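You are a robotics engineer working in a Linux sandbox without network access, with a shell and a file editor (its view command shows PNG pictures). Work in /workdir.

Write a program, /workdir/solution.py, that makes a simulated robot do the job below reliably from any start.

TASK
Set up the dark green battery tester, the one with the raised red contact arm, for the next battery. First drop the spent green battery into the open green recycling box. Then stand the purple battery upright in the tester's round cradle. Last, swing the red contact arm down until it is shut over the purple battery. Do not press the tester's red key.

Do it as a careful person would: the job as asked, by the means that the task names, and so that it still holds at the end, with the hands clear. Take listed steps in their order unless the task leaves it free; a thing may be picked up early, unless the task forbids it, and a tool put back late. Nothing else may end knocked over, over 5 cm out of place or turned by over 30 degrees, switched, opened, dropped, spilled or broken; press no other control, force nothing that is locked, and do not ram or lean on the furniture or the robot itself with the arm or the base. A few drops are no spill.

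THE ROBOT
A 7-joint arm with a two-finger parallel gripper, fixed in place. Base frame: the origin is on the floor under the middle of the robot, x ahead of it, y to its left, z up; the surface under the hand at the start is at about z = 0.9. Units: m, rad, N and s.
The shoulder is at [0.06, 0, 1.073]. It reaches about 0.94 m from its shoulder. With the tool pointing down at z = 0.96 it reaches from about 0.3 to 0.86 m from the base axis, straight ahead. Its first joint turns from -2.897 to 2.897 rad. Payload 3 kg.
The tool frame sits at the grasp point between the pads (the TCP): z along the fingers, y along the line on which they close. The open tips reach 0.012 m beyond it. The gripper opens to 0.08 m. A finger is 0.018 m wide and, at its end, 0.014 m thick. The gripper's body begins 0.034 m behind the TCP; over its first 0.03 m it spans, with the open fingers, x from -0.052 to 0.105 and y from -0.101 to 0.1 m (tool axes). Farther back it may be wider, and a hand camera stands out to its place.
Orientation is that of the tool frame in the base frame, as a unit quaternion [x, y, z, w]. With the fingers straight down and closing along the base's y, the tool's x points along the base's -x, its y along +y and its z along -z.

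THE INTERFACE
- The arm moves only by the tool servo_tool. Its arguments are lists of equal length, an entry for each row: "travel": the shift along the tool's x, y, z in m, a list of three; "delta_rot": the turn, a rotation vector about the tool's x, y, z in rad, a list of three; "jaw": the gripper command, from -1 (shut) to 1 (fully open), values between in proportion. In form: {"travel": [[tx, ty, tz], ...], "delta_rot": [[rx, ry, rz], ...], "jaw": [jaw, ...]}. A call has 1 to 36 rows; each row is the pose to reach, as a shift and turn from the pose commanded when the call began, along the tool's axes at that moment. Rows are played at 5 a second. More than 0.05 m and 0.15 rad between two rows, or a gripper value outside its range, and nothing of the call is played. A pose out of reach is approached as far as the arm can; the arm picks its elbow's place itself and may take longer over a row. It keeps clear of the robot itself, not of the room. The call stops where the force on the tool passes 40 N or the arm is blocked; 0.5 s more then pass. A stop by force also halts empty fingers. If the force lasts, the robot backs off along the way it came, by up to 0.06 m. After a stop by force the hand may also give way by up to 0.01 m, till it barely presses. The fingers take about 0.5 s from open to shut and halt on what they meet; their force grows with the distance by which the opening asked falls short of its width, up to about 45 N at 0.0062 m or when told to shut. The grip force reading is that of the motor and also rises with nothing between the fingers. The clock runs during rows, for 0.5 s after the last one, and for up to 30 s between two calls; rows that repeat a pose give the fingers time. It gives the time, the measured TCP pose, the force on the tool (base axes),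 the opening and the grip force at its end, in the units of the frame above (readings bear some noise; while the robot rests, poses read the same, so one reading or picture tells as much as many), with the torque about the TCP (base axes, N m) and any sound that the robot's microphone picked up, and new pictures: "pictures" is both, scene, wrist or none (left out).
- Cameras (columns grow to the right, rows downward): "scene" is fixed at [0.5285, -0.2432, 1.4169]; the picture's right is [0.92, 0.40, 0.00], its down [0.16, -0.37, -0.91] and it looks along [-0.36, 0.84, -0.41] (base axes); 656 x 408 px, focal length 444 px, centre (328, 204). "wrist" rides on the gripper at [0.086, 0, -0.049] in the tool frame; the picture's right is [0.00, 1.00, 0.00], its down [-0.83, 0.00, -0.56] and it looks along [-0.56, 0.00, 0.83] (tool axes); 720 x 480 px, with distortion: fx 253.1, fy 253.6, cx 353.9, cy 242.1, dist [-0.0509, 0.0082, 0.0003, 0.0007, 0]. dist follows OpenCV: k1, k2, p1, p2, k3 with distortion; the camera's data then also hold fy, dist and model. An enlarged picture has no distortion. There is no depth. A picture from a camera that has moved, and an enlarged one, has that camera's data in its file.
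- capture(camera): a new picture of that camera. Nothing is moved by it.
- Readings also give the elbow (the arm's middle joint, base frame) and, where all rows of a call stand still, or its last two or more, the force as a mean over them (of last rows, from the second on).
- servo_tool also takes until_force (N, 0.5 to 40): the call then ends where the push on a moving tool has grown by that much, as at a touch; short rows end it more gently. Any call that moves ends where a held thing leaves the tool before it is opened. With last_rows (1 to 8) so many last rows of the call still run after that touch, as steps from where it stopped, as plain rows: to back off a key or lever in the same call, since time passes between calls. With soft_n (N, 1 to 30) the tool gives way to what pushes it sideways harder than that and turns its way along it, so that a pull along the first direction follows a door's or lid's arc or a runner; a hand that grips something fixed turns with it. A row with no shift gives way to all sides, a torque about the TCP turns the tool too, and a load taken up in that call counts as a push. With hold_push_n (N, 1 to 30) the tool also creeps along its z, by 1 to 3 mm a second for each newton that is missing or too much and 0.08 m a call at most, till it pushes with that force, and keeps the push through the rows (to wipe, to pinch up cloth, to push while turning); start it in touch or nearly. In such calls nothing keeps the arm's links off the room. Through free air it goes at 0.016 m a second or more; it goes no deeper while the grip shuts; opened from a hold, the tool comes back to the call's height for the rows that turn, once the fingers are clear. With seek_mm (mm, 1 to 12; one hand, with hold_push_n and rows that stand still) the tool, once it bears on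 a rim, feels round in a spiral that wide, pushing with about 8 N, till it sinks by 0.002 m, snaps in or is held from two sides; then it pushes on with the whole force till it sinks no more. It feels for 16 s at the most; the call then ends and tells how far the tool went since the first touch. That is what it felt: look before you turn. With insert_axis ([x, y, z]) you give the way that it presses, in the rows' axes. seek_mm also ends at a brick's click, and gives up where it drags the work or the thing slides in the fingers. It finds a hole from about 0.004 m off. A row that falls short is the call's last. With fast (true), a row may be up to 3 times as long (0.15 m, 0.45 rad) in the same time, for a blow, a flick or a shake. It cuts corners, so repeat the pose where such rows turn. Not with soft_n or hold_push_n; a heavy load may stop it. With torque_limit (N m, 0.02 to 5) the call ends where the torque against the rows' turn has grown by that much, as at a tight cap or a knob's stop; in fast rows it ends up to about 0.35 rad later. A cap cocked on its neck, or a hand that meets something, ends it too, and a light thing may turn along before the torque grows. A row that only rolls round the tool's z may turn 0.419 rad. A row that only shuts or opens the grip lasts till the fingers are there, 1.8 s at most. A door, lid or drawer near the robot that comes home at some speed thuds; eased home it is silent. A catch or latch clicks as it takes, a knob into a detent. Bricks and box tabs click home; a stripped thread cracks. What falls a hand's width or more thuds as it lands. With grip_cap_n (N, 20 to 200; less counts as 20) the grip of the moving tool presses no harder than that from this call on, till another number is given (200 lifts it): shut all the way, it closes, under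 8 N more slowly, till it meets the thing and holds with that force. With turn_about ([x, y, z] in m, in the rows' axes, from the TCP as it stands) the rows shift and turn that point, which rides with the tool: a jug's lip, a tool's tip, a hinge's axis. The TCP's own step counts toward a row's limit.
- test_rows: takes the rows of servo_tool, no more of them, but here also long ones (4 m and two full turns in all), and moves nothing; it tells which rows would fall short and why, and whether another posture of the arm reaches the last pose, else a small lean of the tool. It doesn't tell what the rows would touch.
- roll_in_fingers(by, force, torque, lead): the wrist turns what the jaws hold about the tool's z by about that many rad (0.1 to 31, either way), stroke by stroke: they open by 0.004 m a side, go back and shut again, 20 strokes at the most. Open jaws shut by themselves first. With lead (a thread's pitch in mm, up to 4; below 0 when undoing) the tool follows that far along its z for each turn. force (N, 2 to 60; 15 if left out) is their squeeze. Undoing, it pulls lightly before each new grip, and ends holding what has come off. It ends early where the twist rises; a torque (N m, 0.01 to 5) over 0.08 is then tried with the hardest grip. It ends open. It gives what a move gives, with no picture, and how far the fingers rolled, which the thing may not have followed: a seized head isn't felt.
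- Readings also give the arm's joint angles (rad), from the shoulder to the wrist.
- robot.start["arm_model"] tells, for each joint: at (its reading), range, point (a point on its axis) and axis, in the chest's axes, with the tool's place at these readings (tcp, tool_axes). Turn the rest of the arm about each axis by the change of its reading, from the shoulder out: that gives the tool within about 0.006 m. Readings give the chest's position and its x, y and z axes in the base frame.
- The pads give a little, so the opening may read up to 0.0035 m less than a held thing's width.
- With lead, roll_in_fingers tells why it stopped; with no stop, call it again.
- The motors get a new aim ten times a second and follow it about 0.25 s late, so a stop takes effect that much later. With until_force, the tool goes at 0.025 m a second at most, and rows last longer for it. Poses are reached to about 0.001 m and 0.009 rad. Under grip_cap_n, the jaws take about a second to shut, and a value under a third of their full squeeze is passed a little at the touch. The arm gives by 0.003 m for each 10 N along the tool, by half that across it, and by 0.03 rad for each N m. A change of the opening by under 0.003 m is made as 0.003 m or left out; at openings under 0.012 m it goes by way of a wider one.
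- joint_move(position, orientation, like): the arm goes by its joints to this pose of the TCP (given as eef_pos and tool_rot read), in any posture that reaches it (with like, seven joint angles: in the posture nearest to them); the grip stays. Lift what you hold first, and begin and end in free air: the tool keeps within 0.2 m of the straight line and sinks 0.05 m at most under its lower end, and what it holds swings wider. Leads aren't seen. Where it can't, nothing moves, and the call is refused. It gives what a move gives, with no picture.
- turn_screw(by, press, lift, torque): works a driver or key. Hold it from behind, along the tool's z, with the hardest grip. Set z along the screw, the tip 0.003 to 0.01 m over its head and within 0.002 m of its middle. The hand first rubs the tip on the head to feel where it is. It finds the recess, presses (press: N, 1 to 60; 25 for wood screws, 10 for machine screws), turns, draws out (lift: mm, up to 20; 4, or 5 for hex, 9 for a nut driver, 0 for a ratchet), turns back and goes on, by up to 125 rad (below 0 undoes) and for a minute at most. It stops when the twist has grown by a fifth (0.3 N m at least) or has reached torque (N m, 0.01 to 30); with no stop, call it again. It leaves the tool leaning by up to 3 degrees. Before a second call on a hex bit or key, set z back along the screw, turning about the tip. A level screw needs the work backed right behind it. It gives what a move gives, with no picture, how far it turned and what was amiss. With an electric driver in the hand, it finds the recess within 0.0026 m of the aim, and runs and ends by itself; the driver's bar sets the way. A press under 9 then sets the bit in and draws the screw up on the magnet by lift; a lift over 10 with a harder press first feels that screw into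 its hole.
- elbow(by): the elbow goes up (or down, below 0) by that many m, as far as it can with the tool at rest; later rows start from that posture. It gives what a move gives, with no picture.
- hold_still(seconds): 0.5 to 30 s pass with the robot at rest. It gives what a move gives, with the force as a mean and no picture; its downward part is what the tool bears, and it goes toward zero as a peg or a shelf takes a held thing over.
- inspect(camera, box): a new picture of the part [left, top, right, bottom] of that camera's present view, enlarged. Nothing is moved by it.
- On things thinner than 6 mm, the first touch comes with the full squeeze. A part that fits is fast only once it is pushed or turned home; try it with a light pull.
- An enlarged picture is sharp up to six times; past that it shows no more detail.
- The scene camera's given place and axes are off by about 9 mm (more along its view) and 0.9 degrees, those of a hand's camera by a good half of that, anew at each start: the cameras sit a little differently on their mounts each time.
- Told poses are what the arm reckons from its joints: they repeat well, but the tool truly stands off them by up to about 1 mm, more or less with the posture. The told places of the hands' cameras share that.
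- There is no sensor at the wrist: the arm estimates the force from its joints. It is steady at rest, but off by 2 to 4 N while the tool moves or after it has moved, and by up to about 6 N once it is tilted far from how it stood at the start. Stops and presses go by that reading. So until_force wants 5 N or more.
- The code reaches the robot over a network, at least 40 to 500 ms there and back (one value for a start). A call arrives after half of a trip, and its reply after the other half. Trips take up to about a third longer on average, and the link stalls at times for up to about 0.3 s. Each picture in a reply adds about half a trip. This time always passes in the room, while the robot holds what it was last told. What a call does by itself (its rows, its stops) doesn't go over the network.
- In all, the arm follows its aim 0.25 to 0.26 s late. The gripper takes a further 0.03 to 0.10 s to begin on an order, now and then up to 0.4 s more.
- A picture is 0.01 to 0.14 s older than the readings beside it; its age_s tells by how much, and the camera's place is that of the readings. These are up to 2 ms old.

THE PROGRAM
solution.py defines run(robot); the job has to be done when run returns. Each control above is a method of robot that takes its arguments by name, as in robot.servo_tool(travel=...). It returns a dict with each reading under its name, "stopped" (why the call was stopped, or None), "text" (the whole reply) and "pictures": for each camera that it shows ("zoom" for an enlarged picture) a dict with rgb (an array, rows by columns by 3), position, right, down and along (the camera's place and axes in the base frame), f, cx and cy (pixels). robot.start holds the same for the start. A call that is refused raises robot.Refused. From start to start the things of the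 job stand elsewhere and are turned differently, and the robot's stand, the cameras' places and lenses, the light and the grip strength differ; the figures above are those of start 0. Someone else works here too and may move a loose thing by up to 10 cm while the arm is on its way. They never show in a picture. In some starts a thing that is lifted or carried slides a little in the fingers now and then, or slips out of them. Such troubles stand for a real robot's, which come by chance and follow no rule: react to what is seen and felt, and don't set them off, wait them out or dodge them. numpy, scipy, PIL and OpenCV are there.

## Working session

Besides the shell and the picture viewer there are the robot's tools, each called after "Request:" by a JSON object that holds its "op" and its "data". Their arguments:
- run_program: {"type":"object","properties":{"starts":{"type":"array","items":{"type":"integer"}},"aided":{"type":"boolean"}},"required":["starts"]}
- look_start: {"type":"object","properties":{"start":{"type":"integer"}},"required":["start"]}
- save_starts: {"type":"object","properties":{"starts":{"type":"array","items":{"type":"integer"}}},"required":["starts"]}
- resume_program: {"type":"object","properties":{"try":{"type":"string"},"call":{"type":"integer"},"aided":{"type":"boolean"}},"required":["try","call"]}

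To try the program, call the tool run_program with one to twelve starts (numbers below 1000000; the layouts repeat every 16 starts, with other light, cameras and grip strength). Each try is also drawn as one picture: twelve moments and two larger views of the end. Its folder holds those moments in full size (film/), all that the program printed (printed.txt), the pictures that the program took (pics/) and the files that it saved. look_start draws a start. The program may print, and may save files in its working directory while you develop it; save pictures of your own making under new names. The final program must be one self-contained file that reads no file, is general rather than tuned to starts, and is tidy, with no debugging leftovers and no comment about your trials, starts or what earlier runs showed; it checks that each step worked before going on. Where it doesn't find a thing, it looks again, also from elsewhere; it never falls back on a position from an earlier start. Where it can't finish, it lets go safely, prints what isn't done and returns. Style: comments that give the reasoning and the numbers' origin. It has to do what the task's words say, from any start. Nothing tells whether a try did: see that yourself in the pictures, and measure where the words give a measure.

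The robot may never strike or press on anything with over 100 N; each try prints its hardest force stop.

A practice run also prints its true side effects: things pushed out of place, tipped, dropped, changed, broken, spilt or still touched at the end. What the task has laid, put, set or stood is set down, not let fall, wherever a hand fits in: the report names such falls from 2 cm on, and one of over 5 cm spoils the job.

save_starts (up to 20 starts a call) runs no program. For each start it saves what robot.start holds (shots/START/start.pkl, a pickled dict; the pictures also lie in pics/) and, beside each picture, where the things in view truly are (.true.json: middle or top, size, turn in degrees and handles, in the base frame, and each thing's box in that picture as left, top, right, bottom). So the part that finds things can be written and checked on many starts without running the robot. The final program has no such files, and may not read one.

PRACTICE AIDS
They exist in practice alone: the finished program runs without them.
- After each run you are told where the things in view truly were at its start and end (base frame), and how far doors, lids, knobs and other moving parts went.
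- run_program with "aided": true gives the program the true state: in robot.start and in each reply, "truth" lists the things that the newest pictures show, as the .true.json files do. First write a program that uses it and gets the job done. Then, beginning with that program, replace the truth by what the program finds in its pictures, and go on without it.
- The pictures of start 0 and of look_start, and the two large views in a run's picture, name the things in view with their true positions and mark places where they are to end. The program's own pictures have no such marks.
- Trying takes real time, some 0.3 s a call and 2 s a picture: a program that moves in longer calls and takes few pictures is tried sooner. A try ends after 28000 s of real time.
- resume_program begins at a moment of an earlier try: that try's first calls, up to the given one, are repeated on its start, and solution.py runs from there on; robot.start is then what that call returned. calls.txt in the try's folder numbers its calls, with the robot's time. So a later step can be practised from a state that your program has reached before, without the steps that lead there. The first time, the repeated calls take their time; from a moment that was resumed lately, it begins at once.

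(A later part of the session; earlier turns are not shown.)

View /workdir/v/a.png

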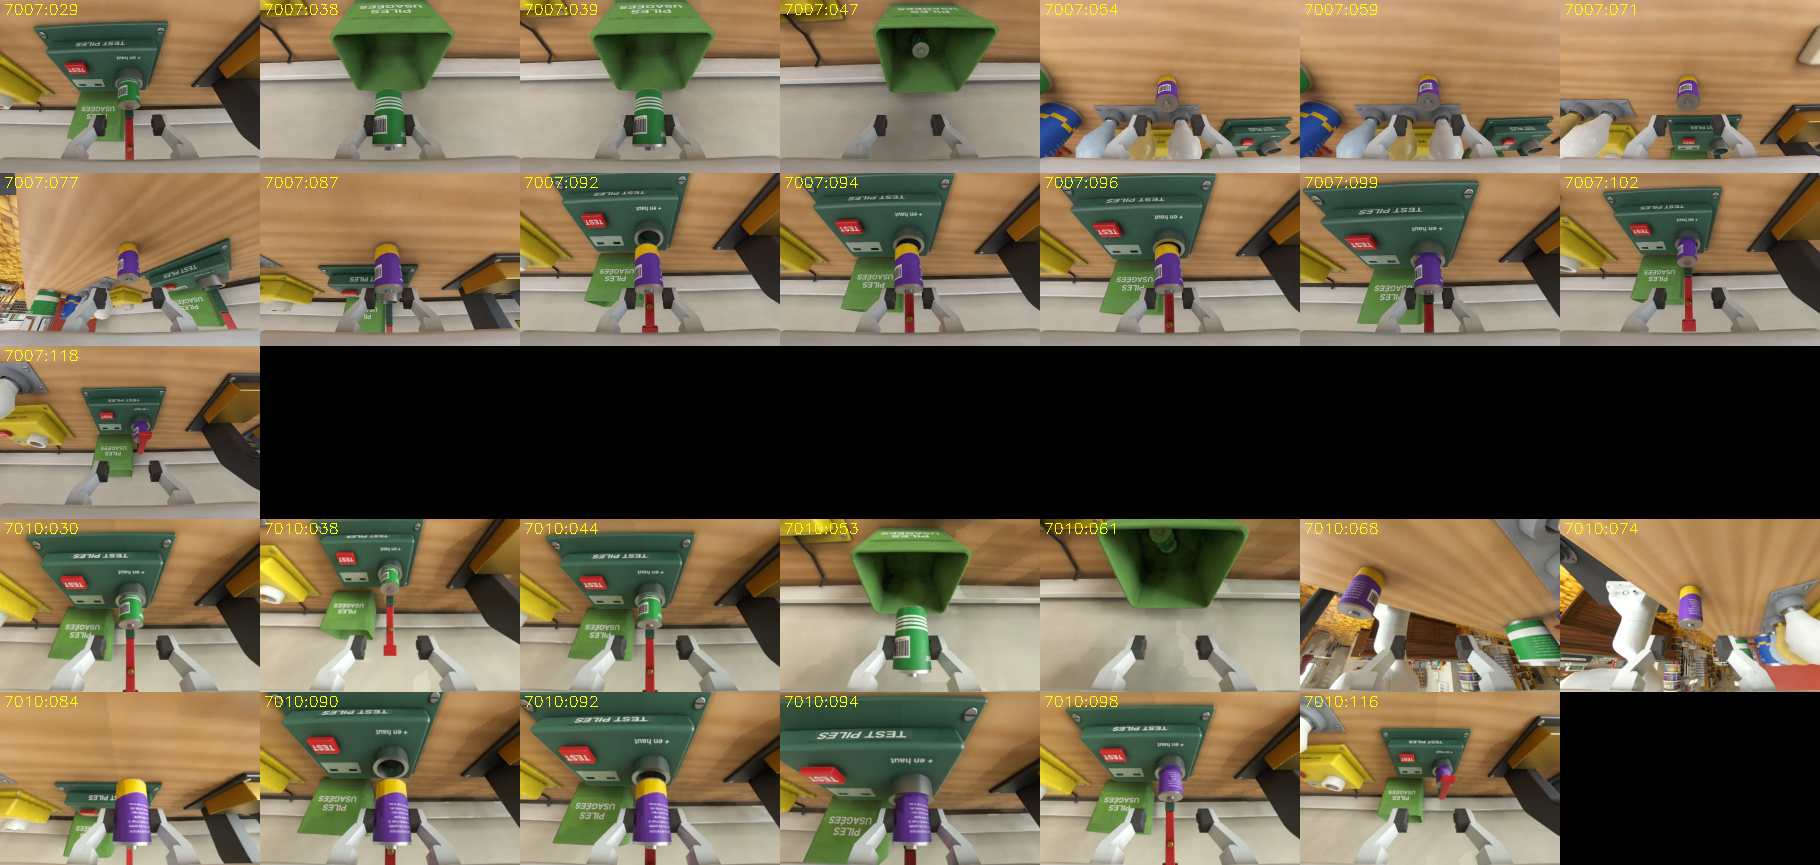

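View /workdir/v/b.png

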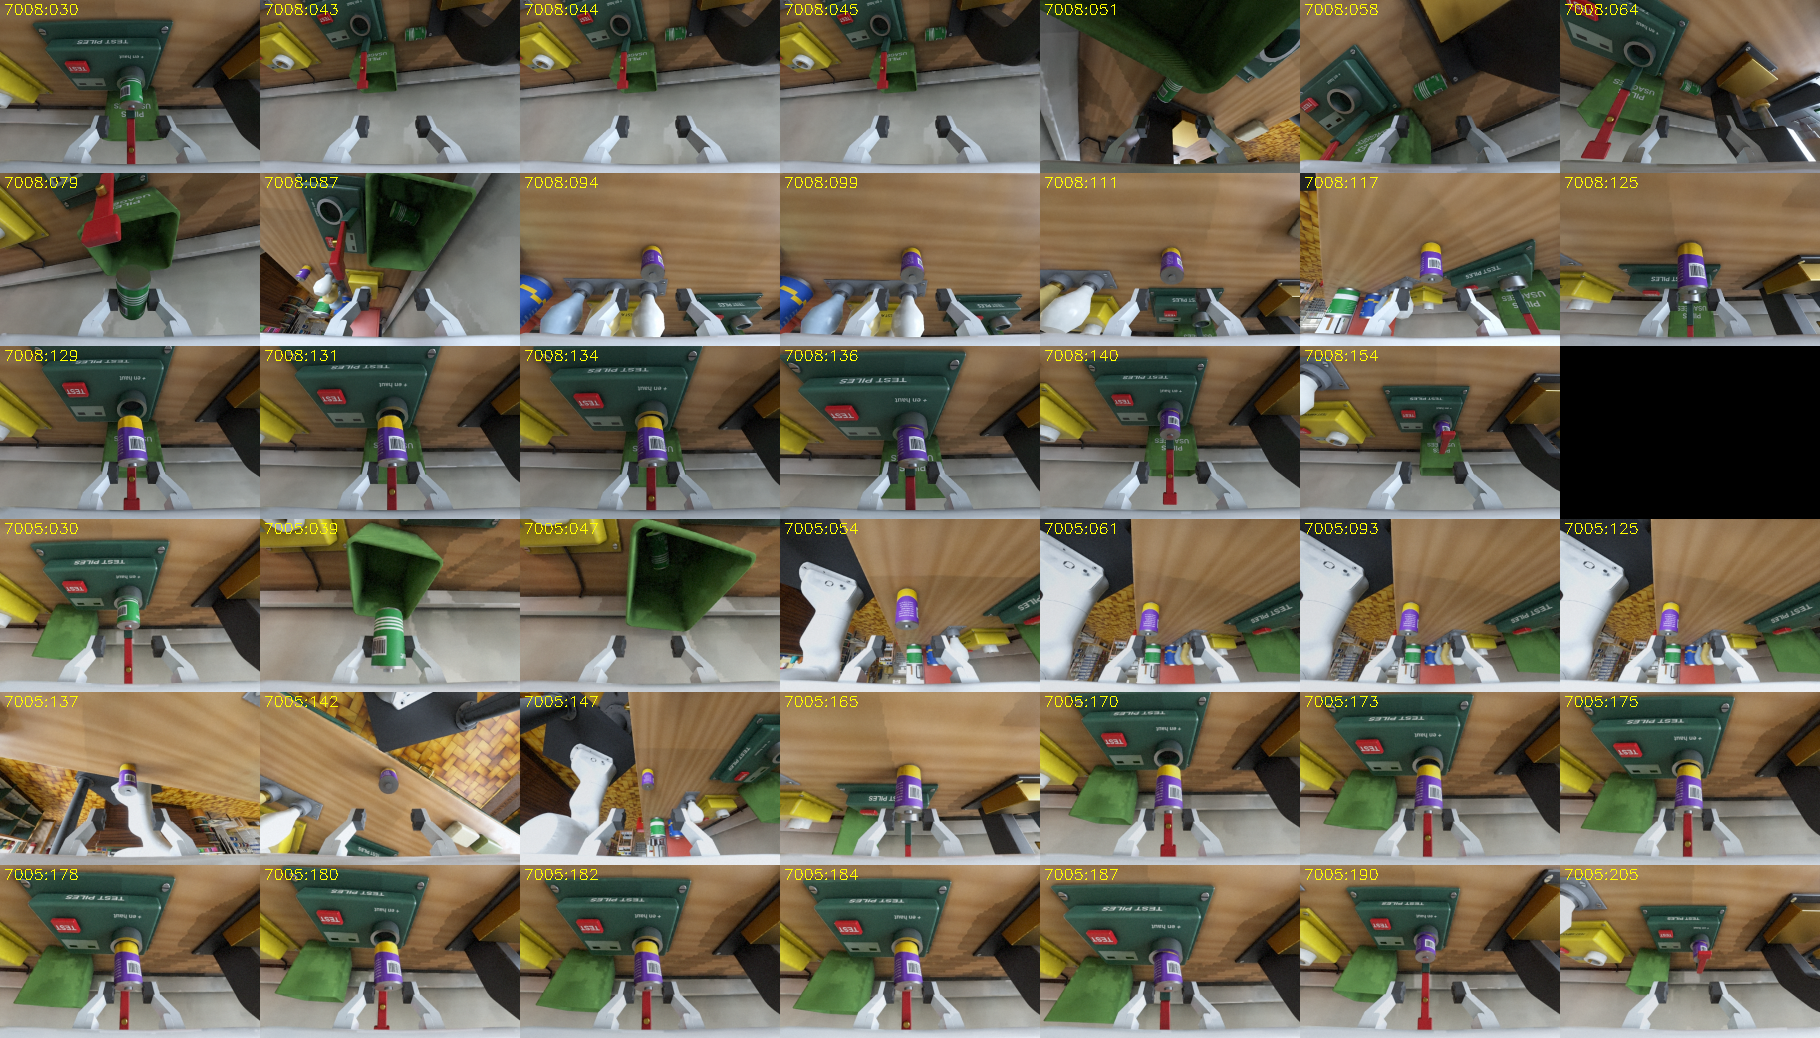

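Request:
{"op": "run_program", "data": {"starts": [7012,7013,7014,7015,7016,7017,7018,7019,7020,7021,7022,7023], "aided": false}}

```text
start 7012: the program ran to its end; ended at 120 s after 83 calls; force stops 0; side effects: none; picture: runs/071_start7012/film.png
truly, at the start (base frame, m): battery middle [0.267, 0.536, 0.965], turned -135.0 degrees; battery recycling box middle [0.492, 0.53, 0.965], turned -45.0 degrees; battery middle [0.303, 0.129, 0.93], turned -66.0 degrees; battery cradle top [0.267, 0.536, 0.935], turned -45.0 degrees; battery tester contact arm middle [0.307, 0.576, 1.052], turned to 105.0 degrees (shut 0.0, open 105.0); light bulb middle [0.437, 0.225, 0.956], turned -135.0 degrees; light bulb middle [0.494, 0.168, 0.956], turned -135.0 degrees; light bulb middle [0.38, 0.281, 0.956], turned -135.0 degrees; bulb test key middle [0.55, 0.274, 0.957], slid to -0.0 (shut 0.0, open 0.003); paint tin middle [0.593, 0.069, 0.956], turned -45.0 degrees; paint tin middle [0.508, -0.016, 0.956], turned -45.0 degrees
truly, at the end (base frame, m): battery recycling box middle [0.49, 0.529, 0.965], turned -45.0 degrees; battery middle [0.267, 0.537, 0.965], turned 159.0 degrees; battery cradle top [0.267, 0.536, 0.935], turned -45.0 degrees; battery tester contact arm middle [0.262, 0.531, 1.006], turned to 2.8 degrees (shut 0.0, open 105.0); battery test key middle [0.304, 0.46, 0.942], slid to -0.0 (shut 0.0, open 0.003); light bulb middle [0.38, 0.281, 0.956], turned -135.0 degrees; soap press lever middle [0.042, 0.65, 1.217], turned to -0.0 degrees (shut 0.0, open 55.0); soap bar middle [0.05, 0.414, 0.913], turned -45.0 degrees; light bulb middle [0.437, 0.225, 0.956], turned -135.0 degrees; soap press ram middle [0.069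, 0.677, 1.051], slid to 0.0 (shut 0.0, open 0.037); soap press punch middle [0.069, 0.677, 1.001], slid to -0.0 (shut 0.0, open 0.01); soap bar middle [-0.028, 0.491, 0.913], turned -45.0 degrees; light bulb middle [0.494, 0.168, 0.956], turned -135.0 degrees; bulb test key middle [0.55, 0.274, 0.957], slid to -0.0 (shut 0.0, open 0.003)
truly, parts that move: battery tester contact arm turns from 0 (shut) to 105 (open) degrees: 105 at the start, 1.9 to 105 on the way, 2.8 at the end; bulb test key slides from 0 (shut) to 3 (open) mm: -0 at the start, -0 to -0 on the way, -0 at the end; battery test key slides from 0 (shut) to 3 (open) mm: -0 at the start, -0 to -0 on the way, -0 at the end; soap press lever turns from 0 (shut) to 55 (open) degrees: -0 at the start, -0 to -0 on the way, -0 at the end; soap press ram slides from 0 (shut) to 37 (open) mm: 0 at the start, 0 to 0 on the way, 0 at the end; soap press punch slides from 0 (shut) to 10 (open) mm: -0 at the start, -0 to -0 on the way, -0 at the end
Done.

start 7013: the program ran to its end; ended at 127 s after 94 calls; force stops 0; side effects: none; picture: runs/071_start7013/film.png
truly, at the start (base frame, m): battery middle [0.618, 0.14, 0.965], turned -180.0 degrees; battery recycling box middle [0.764, 0.029, 0.965], turned 70.0 degrees; battery middle [0.373, -0.18, 0.93], turned 34.0 degrees; battery cradle top [0.618, 0.14, 0.935], turned -90.0 degrees; battery tester contact arm middle [0.674, 0.14, 1.052], turned to 105.0 degrees (shut 0.0, open 105.0); soap press lever middle [0.54, 0.38, 1.217], turned to -0.0 degrees (shut 0.0, open 55.0); soap press ram middle [0.578, 0.38, 1.051], slid to 0.0 (shut 0.0, open 0.037); soap press punch middle [0.578, 0.38, 1.001], slid to -0.0 (shut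 0.0, open 0.01); soap bar middle [0.378, 0.272, 0.913], turned -90.0 degrees; duster middle [0.809, 0.417, 1.309], its own corners [[0.802, 0.525, 1.238], [0.799, 0.316, 1.242], [0.817, 0.316, 1.24], [0.82, 0.523, 1.242]], 13% lying open; battery test key middle [0.59, 0.06, 0.942], slid to -0.0 (shut 0.0, open 0.003)
truly, at the end (base frame, m): battery recycling box middle [0.762, 0.029, 0.965], turned 70.0 degrees; battery middle [0.618, 0.141, 0.965], turned 167.0 degrees; battery cradle top [0.618, 0.14, 0.935], turned -90.0 degrees; battery tester contact arm middle [0.611, 0.14, 1.005], turned to 1.4 degrees (shut 0.0, open 105.0); battery test key middle [0.59, 0.06, 0.942], slid to -0.0 (shut 0.0, open 0.003); light bulb middle [0.518, -0.12, 0.956], turned 180.0 degrees; soap press lever middle [0.54, 0.38, 1.217], turned to -0.0 degrees (shut 0.0, open 55.0); light bulb middle [0.518, -0.2, 0.956], turned 180.0 degrees; soap press ram middle [0.578, 0.38, 1.051], slid to 0.0 (shut 0.0, open 0.037); soap bar middle [0.378, 0.272, 0.913], turned -90.0 degrees; soap press punch middle [0.578, 0.38, 1.001], slid to -0.0 (shut 0.0, open 0.01); light bulb middle [0.518, -0.28, 0.956], turned 180.0 degrees; bulb test key middle [0.633, -0.245, 0.957], slid to -0.0 (shut 0.0, open 0.003)
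truly, parts that move: battery tester contact arm turns from 0 (shut) to 105 (open) degrees: 105 at the start, 1.2 to 105 on the way, 1.4 at the end; soap press lever turns from 0 (shut) to 55 (open) degrees: -0 at the start, -0 to -0 on the way, -0 at the end; soap press ram slides from 0 (shut) to 37 (open) mm: 0 at the start, 0 to 0 on the way, 0 at the end; soap press punch slides from 0 (shut) to 10 (open) mm: -0 at the start, -0 to -0 on the way, -0 at the end; battery test key slides from 0 (shut) to 3 (open) mm: -0 at the start, -0 to -0 on the way, -0 at the end; bulb test key slides from 0 (shut) to 3 (open) mm: -0 at the start, -0 to -0 on the way, -0 at the end
Done.

start 7014: the program ran to its end; ended at 411 s after 244 calls; force stops 0; side effects: none; picture: runs/071_start7014/film.png
truly, at the start (base frame, m): battery middle [0.267, 0.536, 0.965], turned -135.0 degrees; battery recycling box middle [0.44, 0.57, 0.965], turned -129.0 degrees; battery middle [0.311, 0.303, 0.93], turned -145.0 degrees; battery cradle top [0.267, 0.536, 0.935], turned -45.0 degrees; battery tester contact arm middle [0.307, 0.576, 1.052], turned to 105.0 degrees (shut 0.0, open 105.0); soap press lever middle [0.042, 0.65, 1.217], turned to -0.0 degrees (shut 0.0, open 55.0); battery test key middle [0.304, 0.46, 0.942], slid to -0.0 (shut 0.0, open 0.003); wax pot middle [0.281, 0.673, 1.545], turned -46.0 degrees; light bulb middle [0.38, 0.281, 0.956], turned -135.0 degrees; soap press ram middle [0.069, 0.677, 1.051], slid to 0.0 (shut 0.0, open 0.037); light bulb middle [0.437, 0.225, 0.956], turned -135.0 degrees; wax pot middle [0.2, 0.754, 1.545], turned -41.0 degrees; soap press punch middle [0.069, 0.677, 1.001], slid to -0.0 (shut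 0.0, open 0.01)
truly, at the end (base frame, m): battery recycling box middle [0.439, 0.568, 0.965], turned -130.0 degrees; battery middle [0.046, 0.429, 0.917], turned -41.0 degrees; battery cradle top [0.267, 0.536, 0.935], turned -45.0 degrees; battery tester contact arm middle [0.307, 0.576, 1.052], turned to 105.0 degrees (shut 0.0, open 105.0); battery test key middle [0.304, 0.46, 0.942], slid to -0.0 (shut 0.0, open 0.003); light bulb middle [0.38, 0.281, 0.956], turned -135.0 degrees; soap press lever middle [0.042, 0.65, 1.217], turned to -0.0 degrees (shut 0.0, open 55.0); light bulb middle [0.437, 0.225, 0.956], turned -135.0 degrees; soap press ram middle [0.069, 0.677, 1.051], slid to 0.0 (shut 0.0, open 0.037); soap bar middle [-0.016, 0.478, 0.913], turned -42.0 degrees; soap press punch middle [0.069, 0.677, 1.001], slid to -0.0 (shut 0.0, open 0.01); light bulb middle [0.494, 0.168, 0.956], turned -135.0 degrees; bulb test key middle [0.55, 0.274, 0.957], slid to -0.0 (shut 0.0, open 0.003); wax pot middle [0.281, 0.673, 1.545], turned -46.0 degrees
truly, parts that move: battery tester contact arm turns from 0 (shut) to 105 (open) degrees: 105 at the start, 105 to 105 on the way, 105 at the end; soap press lever turns from 0 (shut) to 55 (open) degrees: -0 at the start, -0 to -0 on the way, -0 at the end; battery test key slides from 0 (shut) to 3 (open) mm: -0 at the start, -0 to -0 on the way, -0 at the end; soap press ram slides from 0 (shut) to 37 (open) mm: 0 at the start, 0 to 0 on the way, 0 at the end; soap press punch slides from 0 (shut) to 10 (open) mm: -0 at the start, -0 to -0 on the way, -0 at the end; bulb test key slides from 0 (shut) to 3 (open) mm: -0 at the start, -0 to -0 on the way, -0 at the end; engraver start key slides from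 0 (shut) to 3 (open) mm: -0 at the start, -0 to -0 on the way, -0 at the end; engraver bit turns from 0 (shut) to 360 (open) degrees: 0 at the start, 0 to 0 on the way, 0 at the end
Stopped: the purple battery can't be taken from where it is.
Not done: stand the purple battery in the cradle; shut the contact arm.

start 7015: the program ran to its end; ended at 118 s after 83 calls; force stops 0; side effects: none; picture: runs/071_start7015/film.png
truly, at the start (base frame, m): battery middle [0.267, 0.536, 0.965], turned -135.0 degrees; battery recycling box middle [0.486, 0.517, 0.965], turned 105.0 degrees; battery middle [0.217, 0.286, 0.93], turned 131.0 degrees; battery cradle top [0.267, 0.536, 0.935], turned -45.0 degrees; battery tester contact arm middle [0.307, 0.576, 1.052], turned to 105.0 degrees (shut 0.0, open 105.0); soap cube middle [0.467, 0.475, 1.533], turned -48.0 degrees; soap cube middle [0.535, 0.405, 1.533], turned -47.0 degrees; soap cube middle [0.607, 0.339, 1.533], turned -48.0 degrees; light bulb middle [0.38, 0.281, 0.956], turned -135.0 degrees; wax pot middle [0.363, 0.594, 1.545], turned -49.0 degrees; light bulb middle [0.437, 0.225, 0.956], turned -135.0 degrees; soap cube middle [0.676, 0.268, 1.533], turned -44.0 degrees; battery test key middle [0.304, 0.46, 0.942], slid to -0.0 (shut 0.0, open 0.003); light bulb middle [0.494, 0.168, 0.956], turned -135.0 degrees; wax pot middle [0.281, 0.673, 1.545], turned -46.0 degrees; bulb test key middle [0.55, 0.274, 0.957], slid to -0.0 (shut 0.0, open 0.003)
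truly, at the end (base frame, m): battery recycling box middle [0.484, 0.515, 0.965], turned 105.0 degrees; battery middle [0.268, 0.536, 0.965], turned -139.0 degrees; battery cradle top [0.267, 0.536, 0.935], turned -45.0 degrees; battery tester contact arm middle [0.262, 0.531, 1.005], turned to 1.4 degrees (shut 0.0, open 105.0); battery test key middle [0.304, 0.46, 0.942], slid to -0.0 (shut 0.0, open 0.003); light bulb middle [0.38, 0.281, 0.956], turned -135.0 degrees; soap press lever middle [0.042, 0.65, 1.217], turned to -0.0 degrees (shut 0.0, open 55.0); light bulb middle [0.437, 0.225, 0.956], turned -135.0 degrees; soap press ram middle [0.069, 0.677, 1.051], slid to 0.0 (shut 0.0, open 0.037); soap bar middle [0.011, 0.453, 0.913], turned -45.0 degrees; soap press punch middle [0.069, 0.677, 1.001], slid to -0.0 (shut 0.0, open 0.01); soap cube middle [0.467, 0.475, 1.533], turned -48.0 degrees; wax pot middle [0.363, 0.594, 1.545], turned -49.0 degrees; light bulb middle [0.494, 0.168, 0.956], turned -135.0 degrees; bulb test key middle [0.55, 0.274, 0.957], slid to -0.0 (shut 0.0, open 0.003); soap bar middle [-0.067, 0.531, 0.913], turned -45.0 degrees
truly, parts that move: battery tester contact arm turns from 0 (shut) to 105 (open) degrees: 105 at the start, 1.3 to 105 on the way, 1.4 at the end; battery test key slides from 0 (shut) to 3 (open) mm: -0 at the start, -0 to -0 on the way, -0 at the end; bulb test key slides from 0 (shut) to 3 (open) mm: -0 at the start, -0 to -0 on the way, -0 at the end; soap press lever turns from 0 (shut) to 55 (open) degrees: -0 at the start, -0 to -0 on the way, -0 at the end; soap press ram slides from 0 (shut) to 37 (open) mm: 0 at the start, 0 to 0 on the way, 0 at the end; soap press punch slides from 0 (shut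) to 10 (open) mm: -0 at the start, -0 to -0 on the way, -0 at the end
Done.

start 7016: the program ran to its end; ended at 101 s after 82 calls; force stops 0; side effects: none; picture: runs/071_start7016/film.png
truly, at the start (base frame, m): battery middle [0.267, 0.536, 0.965], turned -135.0 degrees; battery recycling box middle [0.355, 0.658, 0.965], turned 142.0 degrees; battery middle [0.271, 0.278, 0.93], turned -39.0 degrees; battery cradle top [0.267, 0.536, 0.935], turned -45.0 degrees; battery tester contact arm middle [0.307, 0.576, 1.052], turned to 105.0 degrees (shut 0.0, open 105.0); soap press lever middle [0.042, 0.65, 1.217], turned to -0.0 degrees (shut 0.0, open 55.0); soap press ram middle [0.069, 0.677, 1.051], slid to 0.0 (shut 0.0, open 0.037); soap press punch middle [0.069, 0.677, 1.001], slid to -0.0 (shut 0.0, open 0.01); soap bar middle [-0.062, 0.525, 0.913], turned -45.0 degrees; duster middle [0.207, 0.867, 1.309], its own corners [[0.125, 0.938, 1.238], [0.271, 0.789, 1.242], [0.284, 0.801, 1.24], [0.139, 0.95, 1.242]], 13% lying open; soap bar middle [-0.139, 0.603, 0.913], turned -45.0 degrees; battery test key middle [0.304, 0.46, 0.942], slid to -0.0 (shut 0.0, open 0.003)
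truly, at the end (base frame, m): battery recycling box middle [0.353, 0.656, 0.965], turned 142.0 degrees; battery middle [0.267, 0.537, 0.965], turned 51.0 degrees; battery cradle top [0.267, 0.536, 0.935], turned -45.0 degrees; battery tester contact arm middle [0.262, 0.531, 1.005], turned to 1.4 degrees (shut 0.0, open 105.0); battery test key middle [0.304, 0.46, 0.942], slid to -0.0 (shut 0.0, open 0.003); light bulb middle [0.38, 0.281, 0.956], turned -135.0 degrees; soap press lever middle [0.042, 0.65, 1.217], turned to -0.0 degrees (shut 0.0, open 55.0); light bulb middle [0.437, 0.225, 0.956], turned -135.0 degrees; soap press ram middle [0.069, 0.677, 1.051], slid to 0.0 (shut 0.0, open 0.037); soap press punch middle [0.069, 0.677, 1.001], slid to -0.0 (shut 0.0, open 0.01); light bulb middle [0.494, 0.168, 0.956], turned -135.0 degrees; bulb test key middle [0.55, 0.274, 0.957], slid to -0.0 (shut 0.0, open 0.003); soap bar middle [-0.062, 0.525, 0.913], turned -45.0 degrees
truly, parts that move: battery tester contact arm turns from 0 (shut) to 105 (open) degrees: 105 at the start, 1.3 to 105 on the way, 1.4 at the end; soap press lever turns from 0 (shut) to 55 (open) degrees: -0 at the start, -0 to -0 on the way, -0 at the end; soap press ram slides from 0 (shut) to 37 (open) mm: 0 at the start, 0 to 0 on the way, 0 at the end; soap press punch slides from 0 (shut) to 10 (open) mm: -0 at the start, -0 to -0 on the way, -0 at the end; battery test key slides from 0 (shut) to 3 (open) mm: -0 at the start, -0 to -0 on the way, -0 at the end; bulb test key slides from 0 (shut) to 3 (open) mm: -0 at the start, -0 to -0 on the way, -0 at the end
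Done.

start 7017: the program ran to its end; ended at 131 s after 85 calls; force stops 0; side effects: none; picture: runs/071_start7017/film.png
truly, at the start (base frame, m): battery middle [0.303, 0.501, 0.965], turned -135.0 degrees; battery recycling box middle [0.501, 0.511, 0.965], turned -146.0 degrees; battery middle [0.361, 0.026, 0.93], turned -26.0 degrees; battery cradle top [0.303, 0.501, 0.935], turned -45.0 degrees; battery tester contact arm middle [0.342, 0.54, 1.052], turned to 105.0 degrees (shut 0.0, open 105.0); soap cube middle [0.571, 0.37, 1.533], turned -47.0 degrees; soap cube middle [0.643, 0.303, 1.533], turned -48.0 degrees; soap cube middle [0.502, 0.44, 1.533], turned -48.0 degrees; light bulb middle [0.416, 0.246, 0.956], turned -135.0 degrees; light bulb middle [0.472, 0.19, 0.956], turned -135.0 degrees; light bulb middle [0.529, 0.133, 0.956], turned -135.0 degrees; bulb test key middle [0.585, 0.239, 0.957], slid to -0.0 (shut 0.0, open 0.003); wax pot middle [0.398, 0.559, 1.545], turned -49.0 degrees; battery test key middle [0.339, 0.424, 0.942], slid to -0.0 (shut 0.0, open 0.003); paint tin middle [0.628, 0.034, 0.956], turned -45.0 degrees
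truly, at the end (base frame, m): battery recycling box middle [0.5, 0.509, 0.965], turned -146.0 degrees; battery middle [0.303, 0.501, 0.965], turned -161.0 degrees; battery cradle top [0.303, 0.501, 0.935], turned -45.0 degrees; battery tester contact arm middle [0.298, 0.496, 1.005], turned to 1.4 degrees (shut 0.0, open 105.0); battery test key middle [0.339, 0.424, 0.942], slid to -0.0 (shut 0.0, open 0.003); light bulb middle [0.416, 0.246, 0.956], turned -135.0 degrees; soap press lever middle [0.078, 0.615, 1.217], turned to -0.0 degrees (shut 0.0, open 55.0); soap bar middle [0.093, 0.371, 0.913], turned -45.0 degrees; light bulb middle [0.472, 0.19, 0.956], turned -135.0 degrees; soap press ram middle [0.105, 0.642, 1.051], slid to 0.0 (shut 0.0, open 0.037); soap press punch middle [0.105, 0.642, 1.001], slid to -0.0 (shut 0.0, open 0.01); soap bar middle [0.015, 0.449, 0.913], turned -45.0 degrees; soap cube middle [0.502, 0.44, 1.533], turned -48.0 degrees; wax pot middle [0.398, 0.559, 1.545], turned -49.0 degrees; light bulb middle [0.529, 0.133, 0.956], turned -135.0 degrees; bulb test key middle [0.585, 0.239, 0.957], slid to -0.0 (shut 0.0, open 0.003)
truly, parts that move: battery tester contact arm turns from 0 (shut) to 105 (open) degrees: 105 at the start, 1.3 to 105 on the way, 1.4 at the end; bulb test key slides from 0 (shut) to 3 (open) mm: -0 at the start, -0 to -0 on the way, -0 at the end; battery test key slides from 0 (shut) to 3 (open) mm: -0 at the start, -0 to -0 on the way, -0 at the end; soap press lever turns from 0 (shut) to 55 (open) degrees: -0 at the start, -0 to -0 on the way, -0 at the end; soap press ram slides from 0 (shut) to 37 (open) mm: 0 at the start, 0 to 0 on the way, 0 at the end; soap press punch slides from 0 (shut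) to 10 (open) mm: -0 at the start, -0 to -0 on the way, -0 at the end
Done.

start 7018: the program ran to its end; ended at 115 s after 82 calls; force stops 0; side effects: none; picture: runs/071_start7018/film.png
truly, at the start (base frame, m): battery middle [0.16, 0.618, 0.965], turned -90.0 degrees; battery recycling box middle [0.157, 0.77, 0.965], turned -2.0 degrees; battery middle [0.418, 0.326, 0.93], turned 58.0 degrees; battery cradle top [0.16, 0.618, 0.935], turned 0.0 degrees; battery tester contact arm middle [0.16, 0.674, 1.052], turned to 105.0 degrees (shut 0.0, open 105.0); light bulb middle [0.42, 0.518, 0.956], turned -90.0 degrees; soap press lever middle [-0.08, 0.54, 1.217], turned to -0.0 degrees (shut 0.0, open 55.0); battery test key middle [0.24, 0.59, 0.942], slid to -0.0 (shut 0.0, open 0.003); light bulb middle [0.5, 0.518, 0.956], turned -90.0 degrees; soap bar middle [0.077, 0.378, 0.913], turned 0.0 degrees
truly, at the end (base frame, m): battery recycling box middle [0.157, 0.766, 0.965], turned -2.0 degrees; battery middle [0.161, 0.617, 0.965], turned 58.0 degrees; battery cradle top [0.16, 0.618, 0.935], turned 0.0 degrees; battery tester contact arm middle [0.16, 0.611, 1.005], turned to 1.4 degrees (shut 0.0, open 105.0); battery test key middle [0.24, 0.59, 0.942], slid to -0.0 (shut 0.0, open 0.003); light bulb middle [0.42, 0.518, 0.956], turned -90.0 degrees; soap press lever middle [-0.08, 0.54, 1.217], turned to -0.0 degrees (shut 0.0, open 55.0); soap bar middle [0.077, 0.378, 0.913], turned 0.0 degrees; light bulb middle [0.5, 0.518, 0.956], turned -90.0 degrees; soap press ram middle [-0.08, 0.578, 1.051], slid to 0.0 (shut 0.0, open 0.037); soap press punch middle [-0.08, 0.578, 1.001], slid to -0.0 (shut 0.0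, open 0.01); soap bar middle [-0.033, 0.378, 0.913], turned 0.0 degrees; light bulb middle [0.58, 0.518, 0.956], turned -90.0 degrees; bulb test key middle [0.545, 0.633, 0.957], slid to -0.0 (shut 0.0, open 0.003)
truly, parts that move: battery tester contact arm turns from 0 (shut) to 105 (open) degrees: 105 at the start, 1.3 to 105 on the way, 1.4 at the end; soap press lever turns from 0 (shut) to 55 (open) degrees: -0 at the start, -0 to -0 on the way, -0 at the end; battery test key slides from 0 (shut) to 3 (open) mm: -0 at the start, -0 to -0 on the way, -0 at the end; soap press ram slides from 0 (shut) to 37 (open) mm: 0 at the start, 0 to 0 on the way, 0 at the end; soap press punch slides from 0 (shut) to 10 (open) mm: -0 at the start, -0 to -0 on the way, -0 at the end; bulb test key slides from 0 (shut) to 3 (open) mm: -0 at the start, -0 to -0 on the way, -0 at the end
Done.

start 7019: the program ran to its end; ended at 108 s after 84 calls; force stops 0; side effects: none; picture: runs/071_start7019/film.png
truly, at the start (base frame, m): battery middle [0.303, 0.501, 0.965], turned -135.0 degrees; battery recycling box middle [0.488, 0.536, 0.965], turned -37.0 degrees; battery middle [0.286, 0.317, 0.93], turned 131.0 degrees; battery cradle top [0.303, 0.501, 0.935], turned -45.0 degrees; battery tester contact arm middle [0.342, 0.54, 1.052], turned to 105.0 degrees (shut 0.0, open 105.0); light bulb middle [0.472, 0.19, 0.956], turned -135.0 degrees; light bulb middle [0.416, 0.246, 0.956], turned -135.0 degrees; light bulb middle [0.529, 0.133, 0.956], turned -135.0 degrees; bulb test key middle [0.585, 0.239, 0.957], slid to -0.0 (shut 0.0, open 0.003); paint tin middle [0.543, -0.051, 0.956], turned -45.0 degrees; paint tin middle [0.628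, 0.034, 0.956], turned -45.0 degrees; battery test key middle [0.339, 0.424, 0.942], slid to -0.0 (shut 0.0, open 0.003)
truly, at the end (base frame, m): battery recycling box middle [0.487, 0.535, 0.965], turned -37.0 degrees; battery middle [0.303, 0.5, 0.965], turned 179.0 degrees; battery cradle top [0.303, 0.501, 0.935], turned -45.0 degrees; battery tester contact arm middle [0.298, 0.496, 1.005], turned to 1.4 degrees (shut 0.0, open 105.0); battery test key middle [0.339, 0.424, 0.942], slid to -0.0 (shut 0.0, open 0.003); light bulb middle [0.416, 0.246, 0.956], turned -135.0 degrees; soap press lever middle [0.078, 0.615, 1.217], turned to -0.0 degrees (shut 0.0, open 55.0); light bulb middle [0.472, 0.19, 0.956], turned -135.0 degrees; soap bar middle [0.054, 0.409, 0.913], turned -45.0 degrees; soap press ram middle [0.105, 0.642, 1.051], slid to 0.0 (shut 0.0, open 0.037); soap press punch middle [0.105, 0.642, 1.001], slid to -0.0 (shut 0.0, open 0.01); light bulb middle [0.529, 0.133, 0.956], turned -135.0 degrees; bulb test key middle [0.585, 0.239, 0.957], slid to -0.0 (shut 0.0, open 0.003); soap bar middle [-0.023, 0.487, 0.913], turned -45.0 degrees
truly, parts that move: battery tester contact arm turns from 0 (shut) to 105 (open) degrees: 105 at the start, 1.3 to 105 on the way, 1.4 at the end; bulb test key slides from 0 (shut) to 3 (open) mm: -0 at the start, -0 to -0 on the way, -0 at the end; battery test key slides from 0 (shut) to 3 (open) mm: -0 at the start, -0 to -0 on the way, -0 at the end; soap press lever turns from 0 (shut) to 55 (open) degrees: -0 at the start, -0 to -0 on the way, -0 at the end; soap press ram slides from 0 (shut) to 37 (open) mm: 0 at the start, 0 to 0 on the way, 0 at the end; soap press punch slides from 0 (shut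) to 10 (open) mm: -0 at the start, -0 to -0 on the way, -0 at the end
Done.

start 7020: the program ran to its end; ended at 95 s after 77 calls; force stops 0; side effects: none; picture: runs/071_start7020/film.png
truly, at the start (base frame, m): battery middle [0.303, 0.571, 0.965], turned -135.0 degrees; battery recycling box middle [0.521, 0.557, 0.965], turned 35.0 degrees; battery middle [0.286, 0.439, 0.93], turned -29.0 degrees; battery cradle top [0.303, 0.571, 0.935], turned -45.0 degrees; battery tester contact arm middle [0.342, 0.611, 1.052], turned to 105.0 degrees (shut 0.0, open 105.0); soap press lever middle [0.078, 0.686, 1.217], turned to -0.0 degrees (shut 0.0, open 55.0); soap bar middle [0.021, 0.513, 0.913], turned -45.0 degrees; soap press ram middle [0.105, 0.713, 1.051], slid to 0.0 (shut 0.0, open 0.037); soap bar middle [-0.057, 0.591, 0.913], turned -45.0 degrees; soap press punch middle [0.105, 0.713, 1.001], slid to -0.0 (shut 0.0, open 0.01)
truly, at the end (base frame, m): battery recycling box middle [0.519, 0.555, 0.965], turned 35.0 degrees; battery middle [0.302, 0.571, 0.965], turned -29.0 degrees; battery cradle top [0.303, 0.571, 0.935], turned -45.0 degrees; battery tester contact arm middle [0.298, 0.566, 1.005], turned to 1.4 degrees (shut 0.0, open 105.0); battery test key middle [0.339, 0.495, 0.942], slid to -0.0 (shut 0.0, open 0.003); light bulb middle [0.416, 0.317, 0.956], turned -135.0 degrees; soap press lever middle [0.078, 0.686, 1.217], turned to -0.0 degrees (shut 0.0, open 55.0); light bulb middle [0.472, 0.26, 0.956], turned -135.0 degrees; soap press ram middle [0.105, 0.713, 1.051], slid to 0.0 (shut 0.0, open 0.037); soap bar middle [0.021, 0.513, 0.913], turned -45.0 degrees; soap press punch middle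 [0.105, 0.713, 1.001], slid to -0.0 (shut 0.0, open 0.01); light bulb middle [0.529, 0.204, 0.956], turned -135.0 degrees; bulb test key middle [0.585, 0.31, 0.957], slid to -0.0 (shut 0.0, open 0.003)
truly, parts that move: battery tester contact arm turns from 0 (shut) to 105 (open) degrees: 105 at the start, 1.3 to 105 on the way, 1.4 at the end; soap press lever turns from 0 (shut) to 55 (open) degrees: -0 at the start, -0 to -0 on the way, -0 at the end; soap press ram slides from 0 (shut) to 37 (open) mm: 0 at the start, 0 to 0 on the way, 0 at the end; soap press punch slides from 0 (shut) to 10 (open) mm: -0 at the start, -0 to -0 on the way, -0 at the end; battery test key slides from 0 (shut) to 3 (open) mm: -0 at the start, -0 to -0 on the way, -0 at the end; bulb test key slides from 0 (shut) to 3 (open) mm: -0 at the start, -0 to -0 on the way, -0 at the end
Done.

start 7021: the program ran to its end; ended at 124 s after 86 calls; force stops 0; side effects: none; picture: runs/071_start7021/film.png
truly, at the start (base frame, m): battery middle [0.267, 0.536, 0.965], turned -135.0 degrees; battery recycling box middle [0.481, 0.528, 0.965], turned 34.0 degrees; battery middle [0.128, 0.308, 0.93], turned 2.0 degrees; battery cradle top [0.267, 0.536, 0.935], turned -45.0 degrees; battery tester contact arm middle [0.307, 0.576, 1.052], turned to 105.0 degrees (shut 0.0, open 105.0); light bulb middle [0.38, 0.281, 0.956], turned -135.0 degrees; light bulb middle [0.437, 0.225, 0.956], turned -135.0 degrees; battery test key middle [0.304, 0.46, 0.942], slid to -0.0 (shut 0.0, open 0.003); soap press lever middle [0.042, 0.65, 1.217], turned to -0.0 degrees (shut 0.0, open 55.0)
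truly, at the end (base frame, m): battery recycling box middle [0.479, 0.526, 0.965], turned 33.0 degrees; battery middle [0.267, 0.537, 0.965], turned 91.0 degrees; battery cradle top [0.267, 0.536, 0.935], turned -45.0 degrees; battery tester contact arm middle [0.262, 0.531, 1.006], turned to 2.8 degrees (shut 0.0, open 105.0); battery test key middle [0.304, 0.46, 0.942], slid to -0.0 (shut 0.0, open 0.003); light bulb middle [0.38, 0.281, 0.956], turned -135.0 degrees; soap press lever middle [0.042, 0.65, 1.217], turned to -0.0 degrees (shut 0.0, open 55.0); light bulb middle [0.437, 0.225, 0.956], turned -135.0 degrees; soap press ram middle [0.069, 0.677, 1.051], slid to 0.0 (shut 0.0, open 0.037); soap bar middle [-0.016, 0.479, 0.913], turned -45.0 degrees; soap press punch middle [0.069, 0.677, 1.001], slid to -0.0 (shut 0.0, open 0.01); light bulb middle [0.494, 0.168, 0.956], turned -135.0 degrees; bulb test key middle [0.55, 0.274, 0.957], slid to -0.0 (shut 0.0, open 0.003)
truly, parts that move: battery tester contact arm turns from 0 (shut) to 105 (open) degrees: 105 at the start, 1.8 to 105 on the way, 2.8 at the end; battery test key slides from 0 (shut) to 3 (open) mm: -0 at the start, -0 to -0 on the way, -0 at the end; soap press lever turns from 0 (shut) to 55 (open) degrees: -0 at the start, -0 to -0 on the way, -0 at the end; soap press ram slides from 0 (shut) to 37 (open) mm: 0 at the start, 0 to 0 on the way, 0 at the end; soap press punch slides from 0 (shut) to 10 (open) mm: -0 at the start, -0 to -0 on the way, -0 at the end; bulb test key slides from 0 (shut) to 3 (open) mm: -0 at the start, -0 to -0 on the way, -0 at the end
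Done.

start 7022: the program ran to its end; ended at 142 s after 87 calls; force stops 0; side effects: none; picture: runs/071_start7022/film.png
truly, at the start (base frame, m): battery middle [0.232, 0.571, 0.965], turned -135.0 degrees; battery recycling box middle [0.388, 0.616, 0.965], turned -56.0 degrees; battery middle [0.173, 0.427, 0.93], turned -34.0 degrees; battery cradle top [0.232, 0.571, 0.935], turned -45.0 degrees; battery tester contact arm middle [0.271, 0.611, 1.052], turned to 105.0 degrees (shut 0.0, open 105.0); soap press lever middle [0.007, 0.686, 1.217], turned to -0.0 degrees (shut 0.0, open 55.0); soap press ram middle [0.034, 0.713, 1.051], slid to 0.0 (shut 0.0, open 0.037); soap press punch middle [0.034, 0.713, 1.001], slid to -0.0 (shut 0.0, open 0.01); soap bar middle [-0.022, 0.486, 0.913], turned -45.0 degrees; duster middle [0.171, 0.902, 1.309], its own corners [[0.089, 0.973, 1.238], [0.236, 0.824, 1.242], [0.248, 0.836, 1.24], [0.104, 0.985, 1.242]], 13% lying open
truly, at the end (base frame, m): battery recycling box middle [0.388, 0.616, 0.965], turned -56.0 degrees; battery middle [0.232, 0.572, 0.965], turned -27.0 degrees; battery cradle top [0.232, 0.571, 0.935], turned -45.0 degrees; battery tester contact arm middle [0.227, 0.566, 1.006], turned to 2.8 degrees (shut 0.0, open 105.0); battery test key middle [0.269, 0.495, 0.942], slid to -0.0 (shut 0.0, open 0.003); light bulb middle [0.345, 0.317, 0.956], turned -135.0 degrees; soap press lever middle [0.007, 0.686, 1.217], turned to -0.0 degrees (shut 0.0, open 55.0); light bulb middle [0.402, 0.26, 0.956], turned -135.0 degrees; soap bar middle [-0.022, 0.486, 0.913], turned -45.0 degrees; soap press ram middle [0.034, 0.713, 1.051], slid to 0.0 (shut 0.0, open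 0.037); soap press punch middle [0.034, 0.713, 1.001], slid to -0.0 (shut 0.0, open 0.01); light bulb middle [0.458, 0.204, 0.956], turned -135.0 degrees; bulb test key middle [0.515, 0.31, 0.957], slid to -0.0 (shut 0.0, open 0.003); soap bar middle [-0.1, 0.564, 0.913], turned -45.0 degrees
truly, parts that move: battery tester contact arm turns from 0 (shut) to 105 (open) degrees: 105 at the start, 1.3 to 105 on the way, 2.8 at the end; soap press lever turns from 0 (shut) to 55 (open) degrees: -0 at the start, -0 to -0 on the way, -0 at the end; soap press ram slides from 0 (shut) to 37 (open) mm: 0 at the start, 0 to 0 on the way, 0 at the end; soap press punch slides from 0 (shut) to 10 (open) mm: -0 at the start, -0 to -0 on the way, -0 at the end; battery test key slides from 0 (shut) to 3 (open) mm: -0 at the start, -0 to -0 on the way, -0 at the end; bulb test key slides from 0 (shut) to 3 (open) mm: -0 at the start, -0 to -0 on the way, -0 at the end
Done.

start 7023: the program ran to its end; ended at 206 s after 154 calls; force stops 0; side effects: none; picture: runs/071_start7023/film.png
truly, at the start (base frame, m): battery middle [0.267, 0.536, 0.965], turned -135.0 degrees; battery recycling box middle [0.434, 0.588, 0.965], turned -45.0 degrees; battery middle [0.338, 0.198, 0.93], turned -161.0 degrees; battery cradle top [0.267, 0.536, 0.935], turned -45.0 degrees; battery tester contact arm middle [0.307, 0.576, 1.052], turned to 105.0 degrees (shut 0.0, open 105.0); light bulb middle [0.38, 0.281, 0.956], turned -135.0 degrees; light bulb middle [0.437, 0.225, 0.956], turned -135.0 degrees; light bulb middle [0.494, 0.168, 0.956], turned -135.0 degrees; bulb test key middle [0.55, 0.274, 0.957], slid to -0.0 (shut 0.0, open 0.003);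 battery test key middle [0.304, 0.46, 0.942], slid to -0.0 (shut 0.0, open 0.003)
truly, at the end (base frame, m): battery recycling box middle [0.434, 0.588, 0.965], turned -45.0 degrees; battery middle [0.268, 0.535, 0.965], turned 180.0 degrees; battery cradle top [0.267, 0.536, 0.935], turned -45.0 degrees; battery tester contact arm middle [0.262, 0.531, 1.005], turned to 1.4 degrees (shut 0.0, open 105.0); battery test key middle [0.304, 0.46, 0.942], slid to -0.0 (shut 0.0, open 0.003); light bulb middle [0.38, 0.281, 0.956], turned -135.0 degrees; soap press lever middle [0.042, 0.65, 1.217], turned to -0.0 degrees (shut 0.0, open 55.0); light bulb middle [0.437, 0.225, 0.956], turned -135.0 degrees; soap press ram middle [0.069, 0.677, 1.051], slid to 0.0 (shut 0.0, open 0.037); soap bar middle [-0.008, 0.472, 0.913], turned -45.0 degrees; soap press punch middle [0.069, 0.677, 1.001], slid to -0.0 (shut 0.0, open 0.01); light bulb middle [0.494, 0.168, 0.956], turned -135.0 degrees; bulb test key middle [0.55, 0.274, 0.957], slid to -0.0 (shut 0.0, open 0.003)
truly, parts that move: battery tester contact arm turns from 0 (shut) to 105 (open) degrees: 105 at the start, 1.3 to 105 on the way, 1.4 at the end; bulb test key slides from 0 (shut) to 3 (open) mm: -0 at the start, -0 to -0 on the way, -0 at the end; battery test key slides from 0 (shut) to 3 (open) mm: -0 at the start, -0 to -0 on the way, -0 at the end; soap press lever turns from 0 (shut) to 55 (open) degrees: -0 at the start, -0 to -0 on the way, -0 at the end; soap press ram slides from 0 (shut) to 37 (open) mm: 0 at the start, 0 to 0 on the way, 0 at the end; soap press punch slides from 0 (shut) to 10 (open) mm: -0 at the start, -0 to -0 on the way, -0 at the end
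Done.
```

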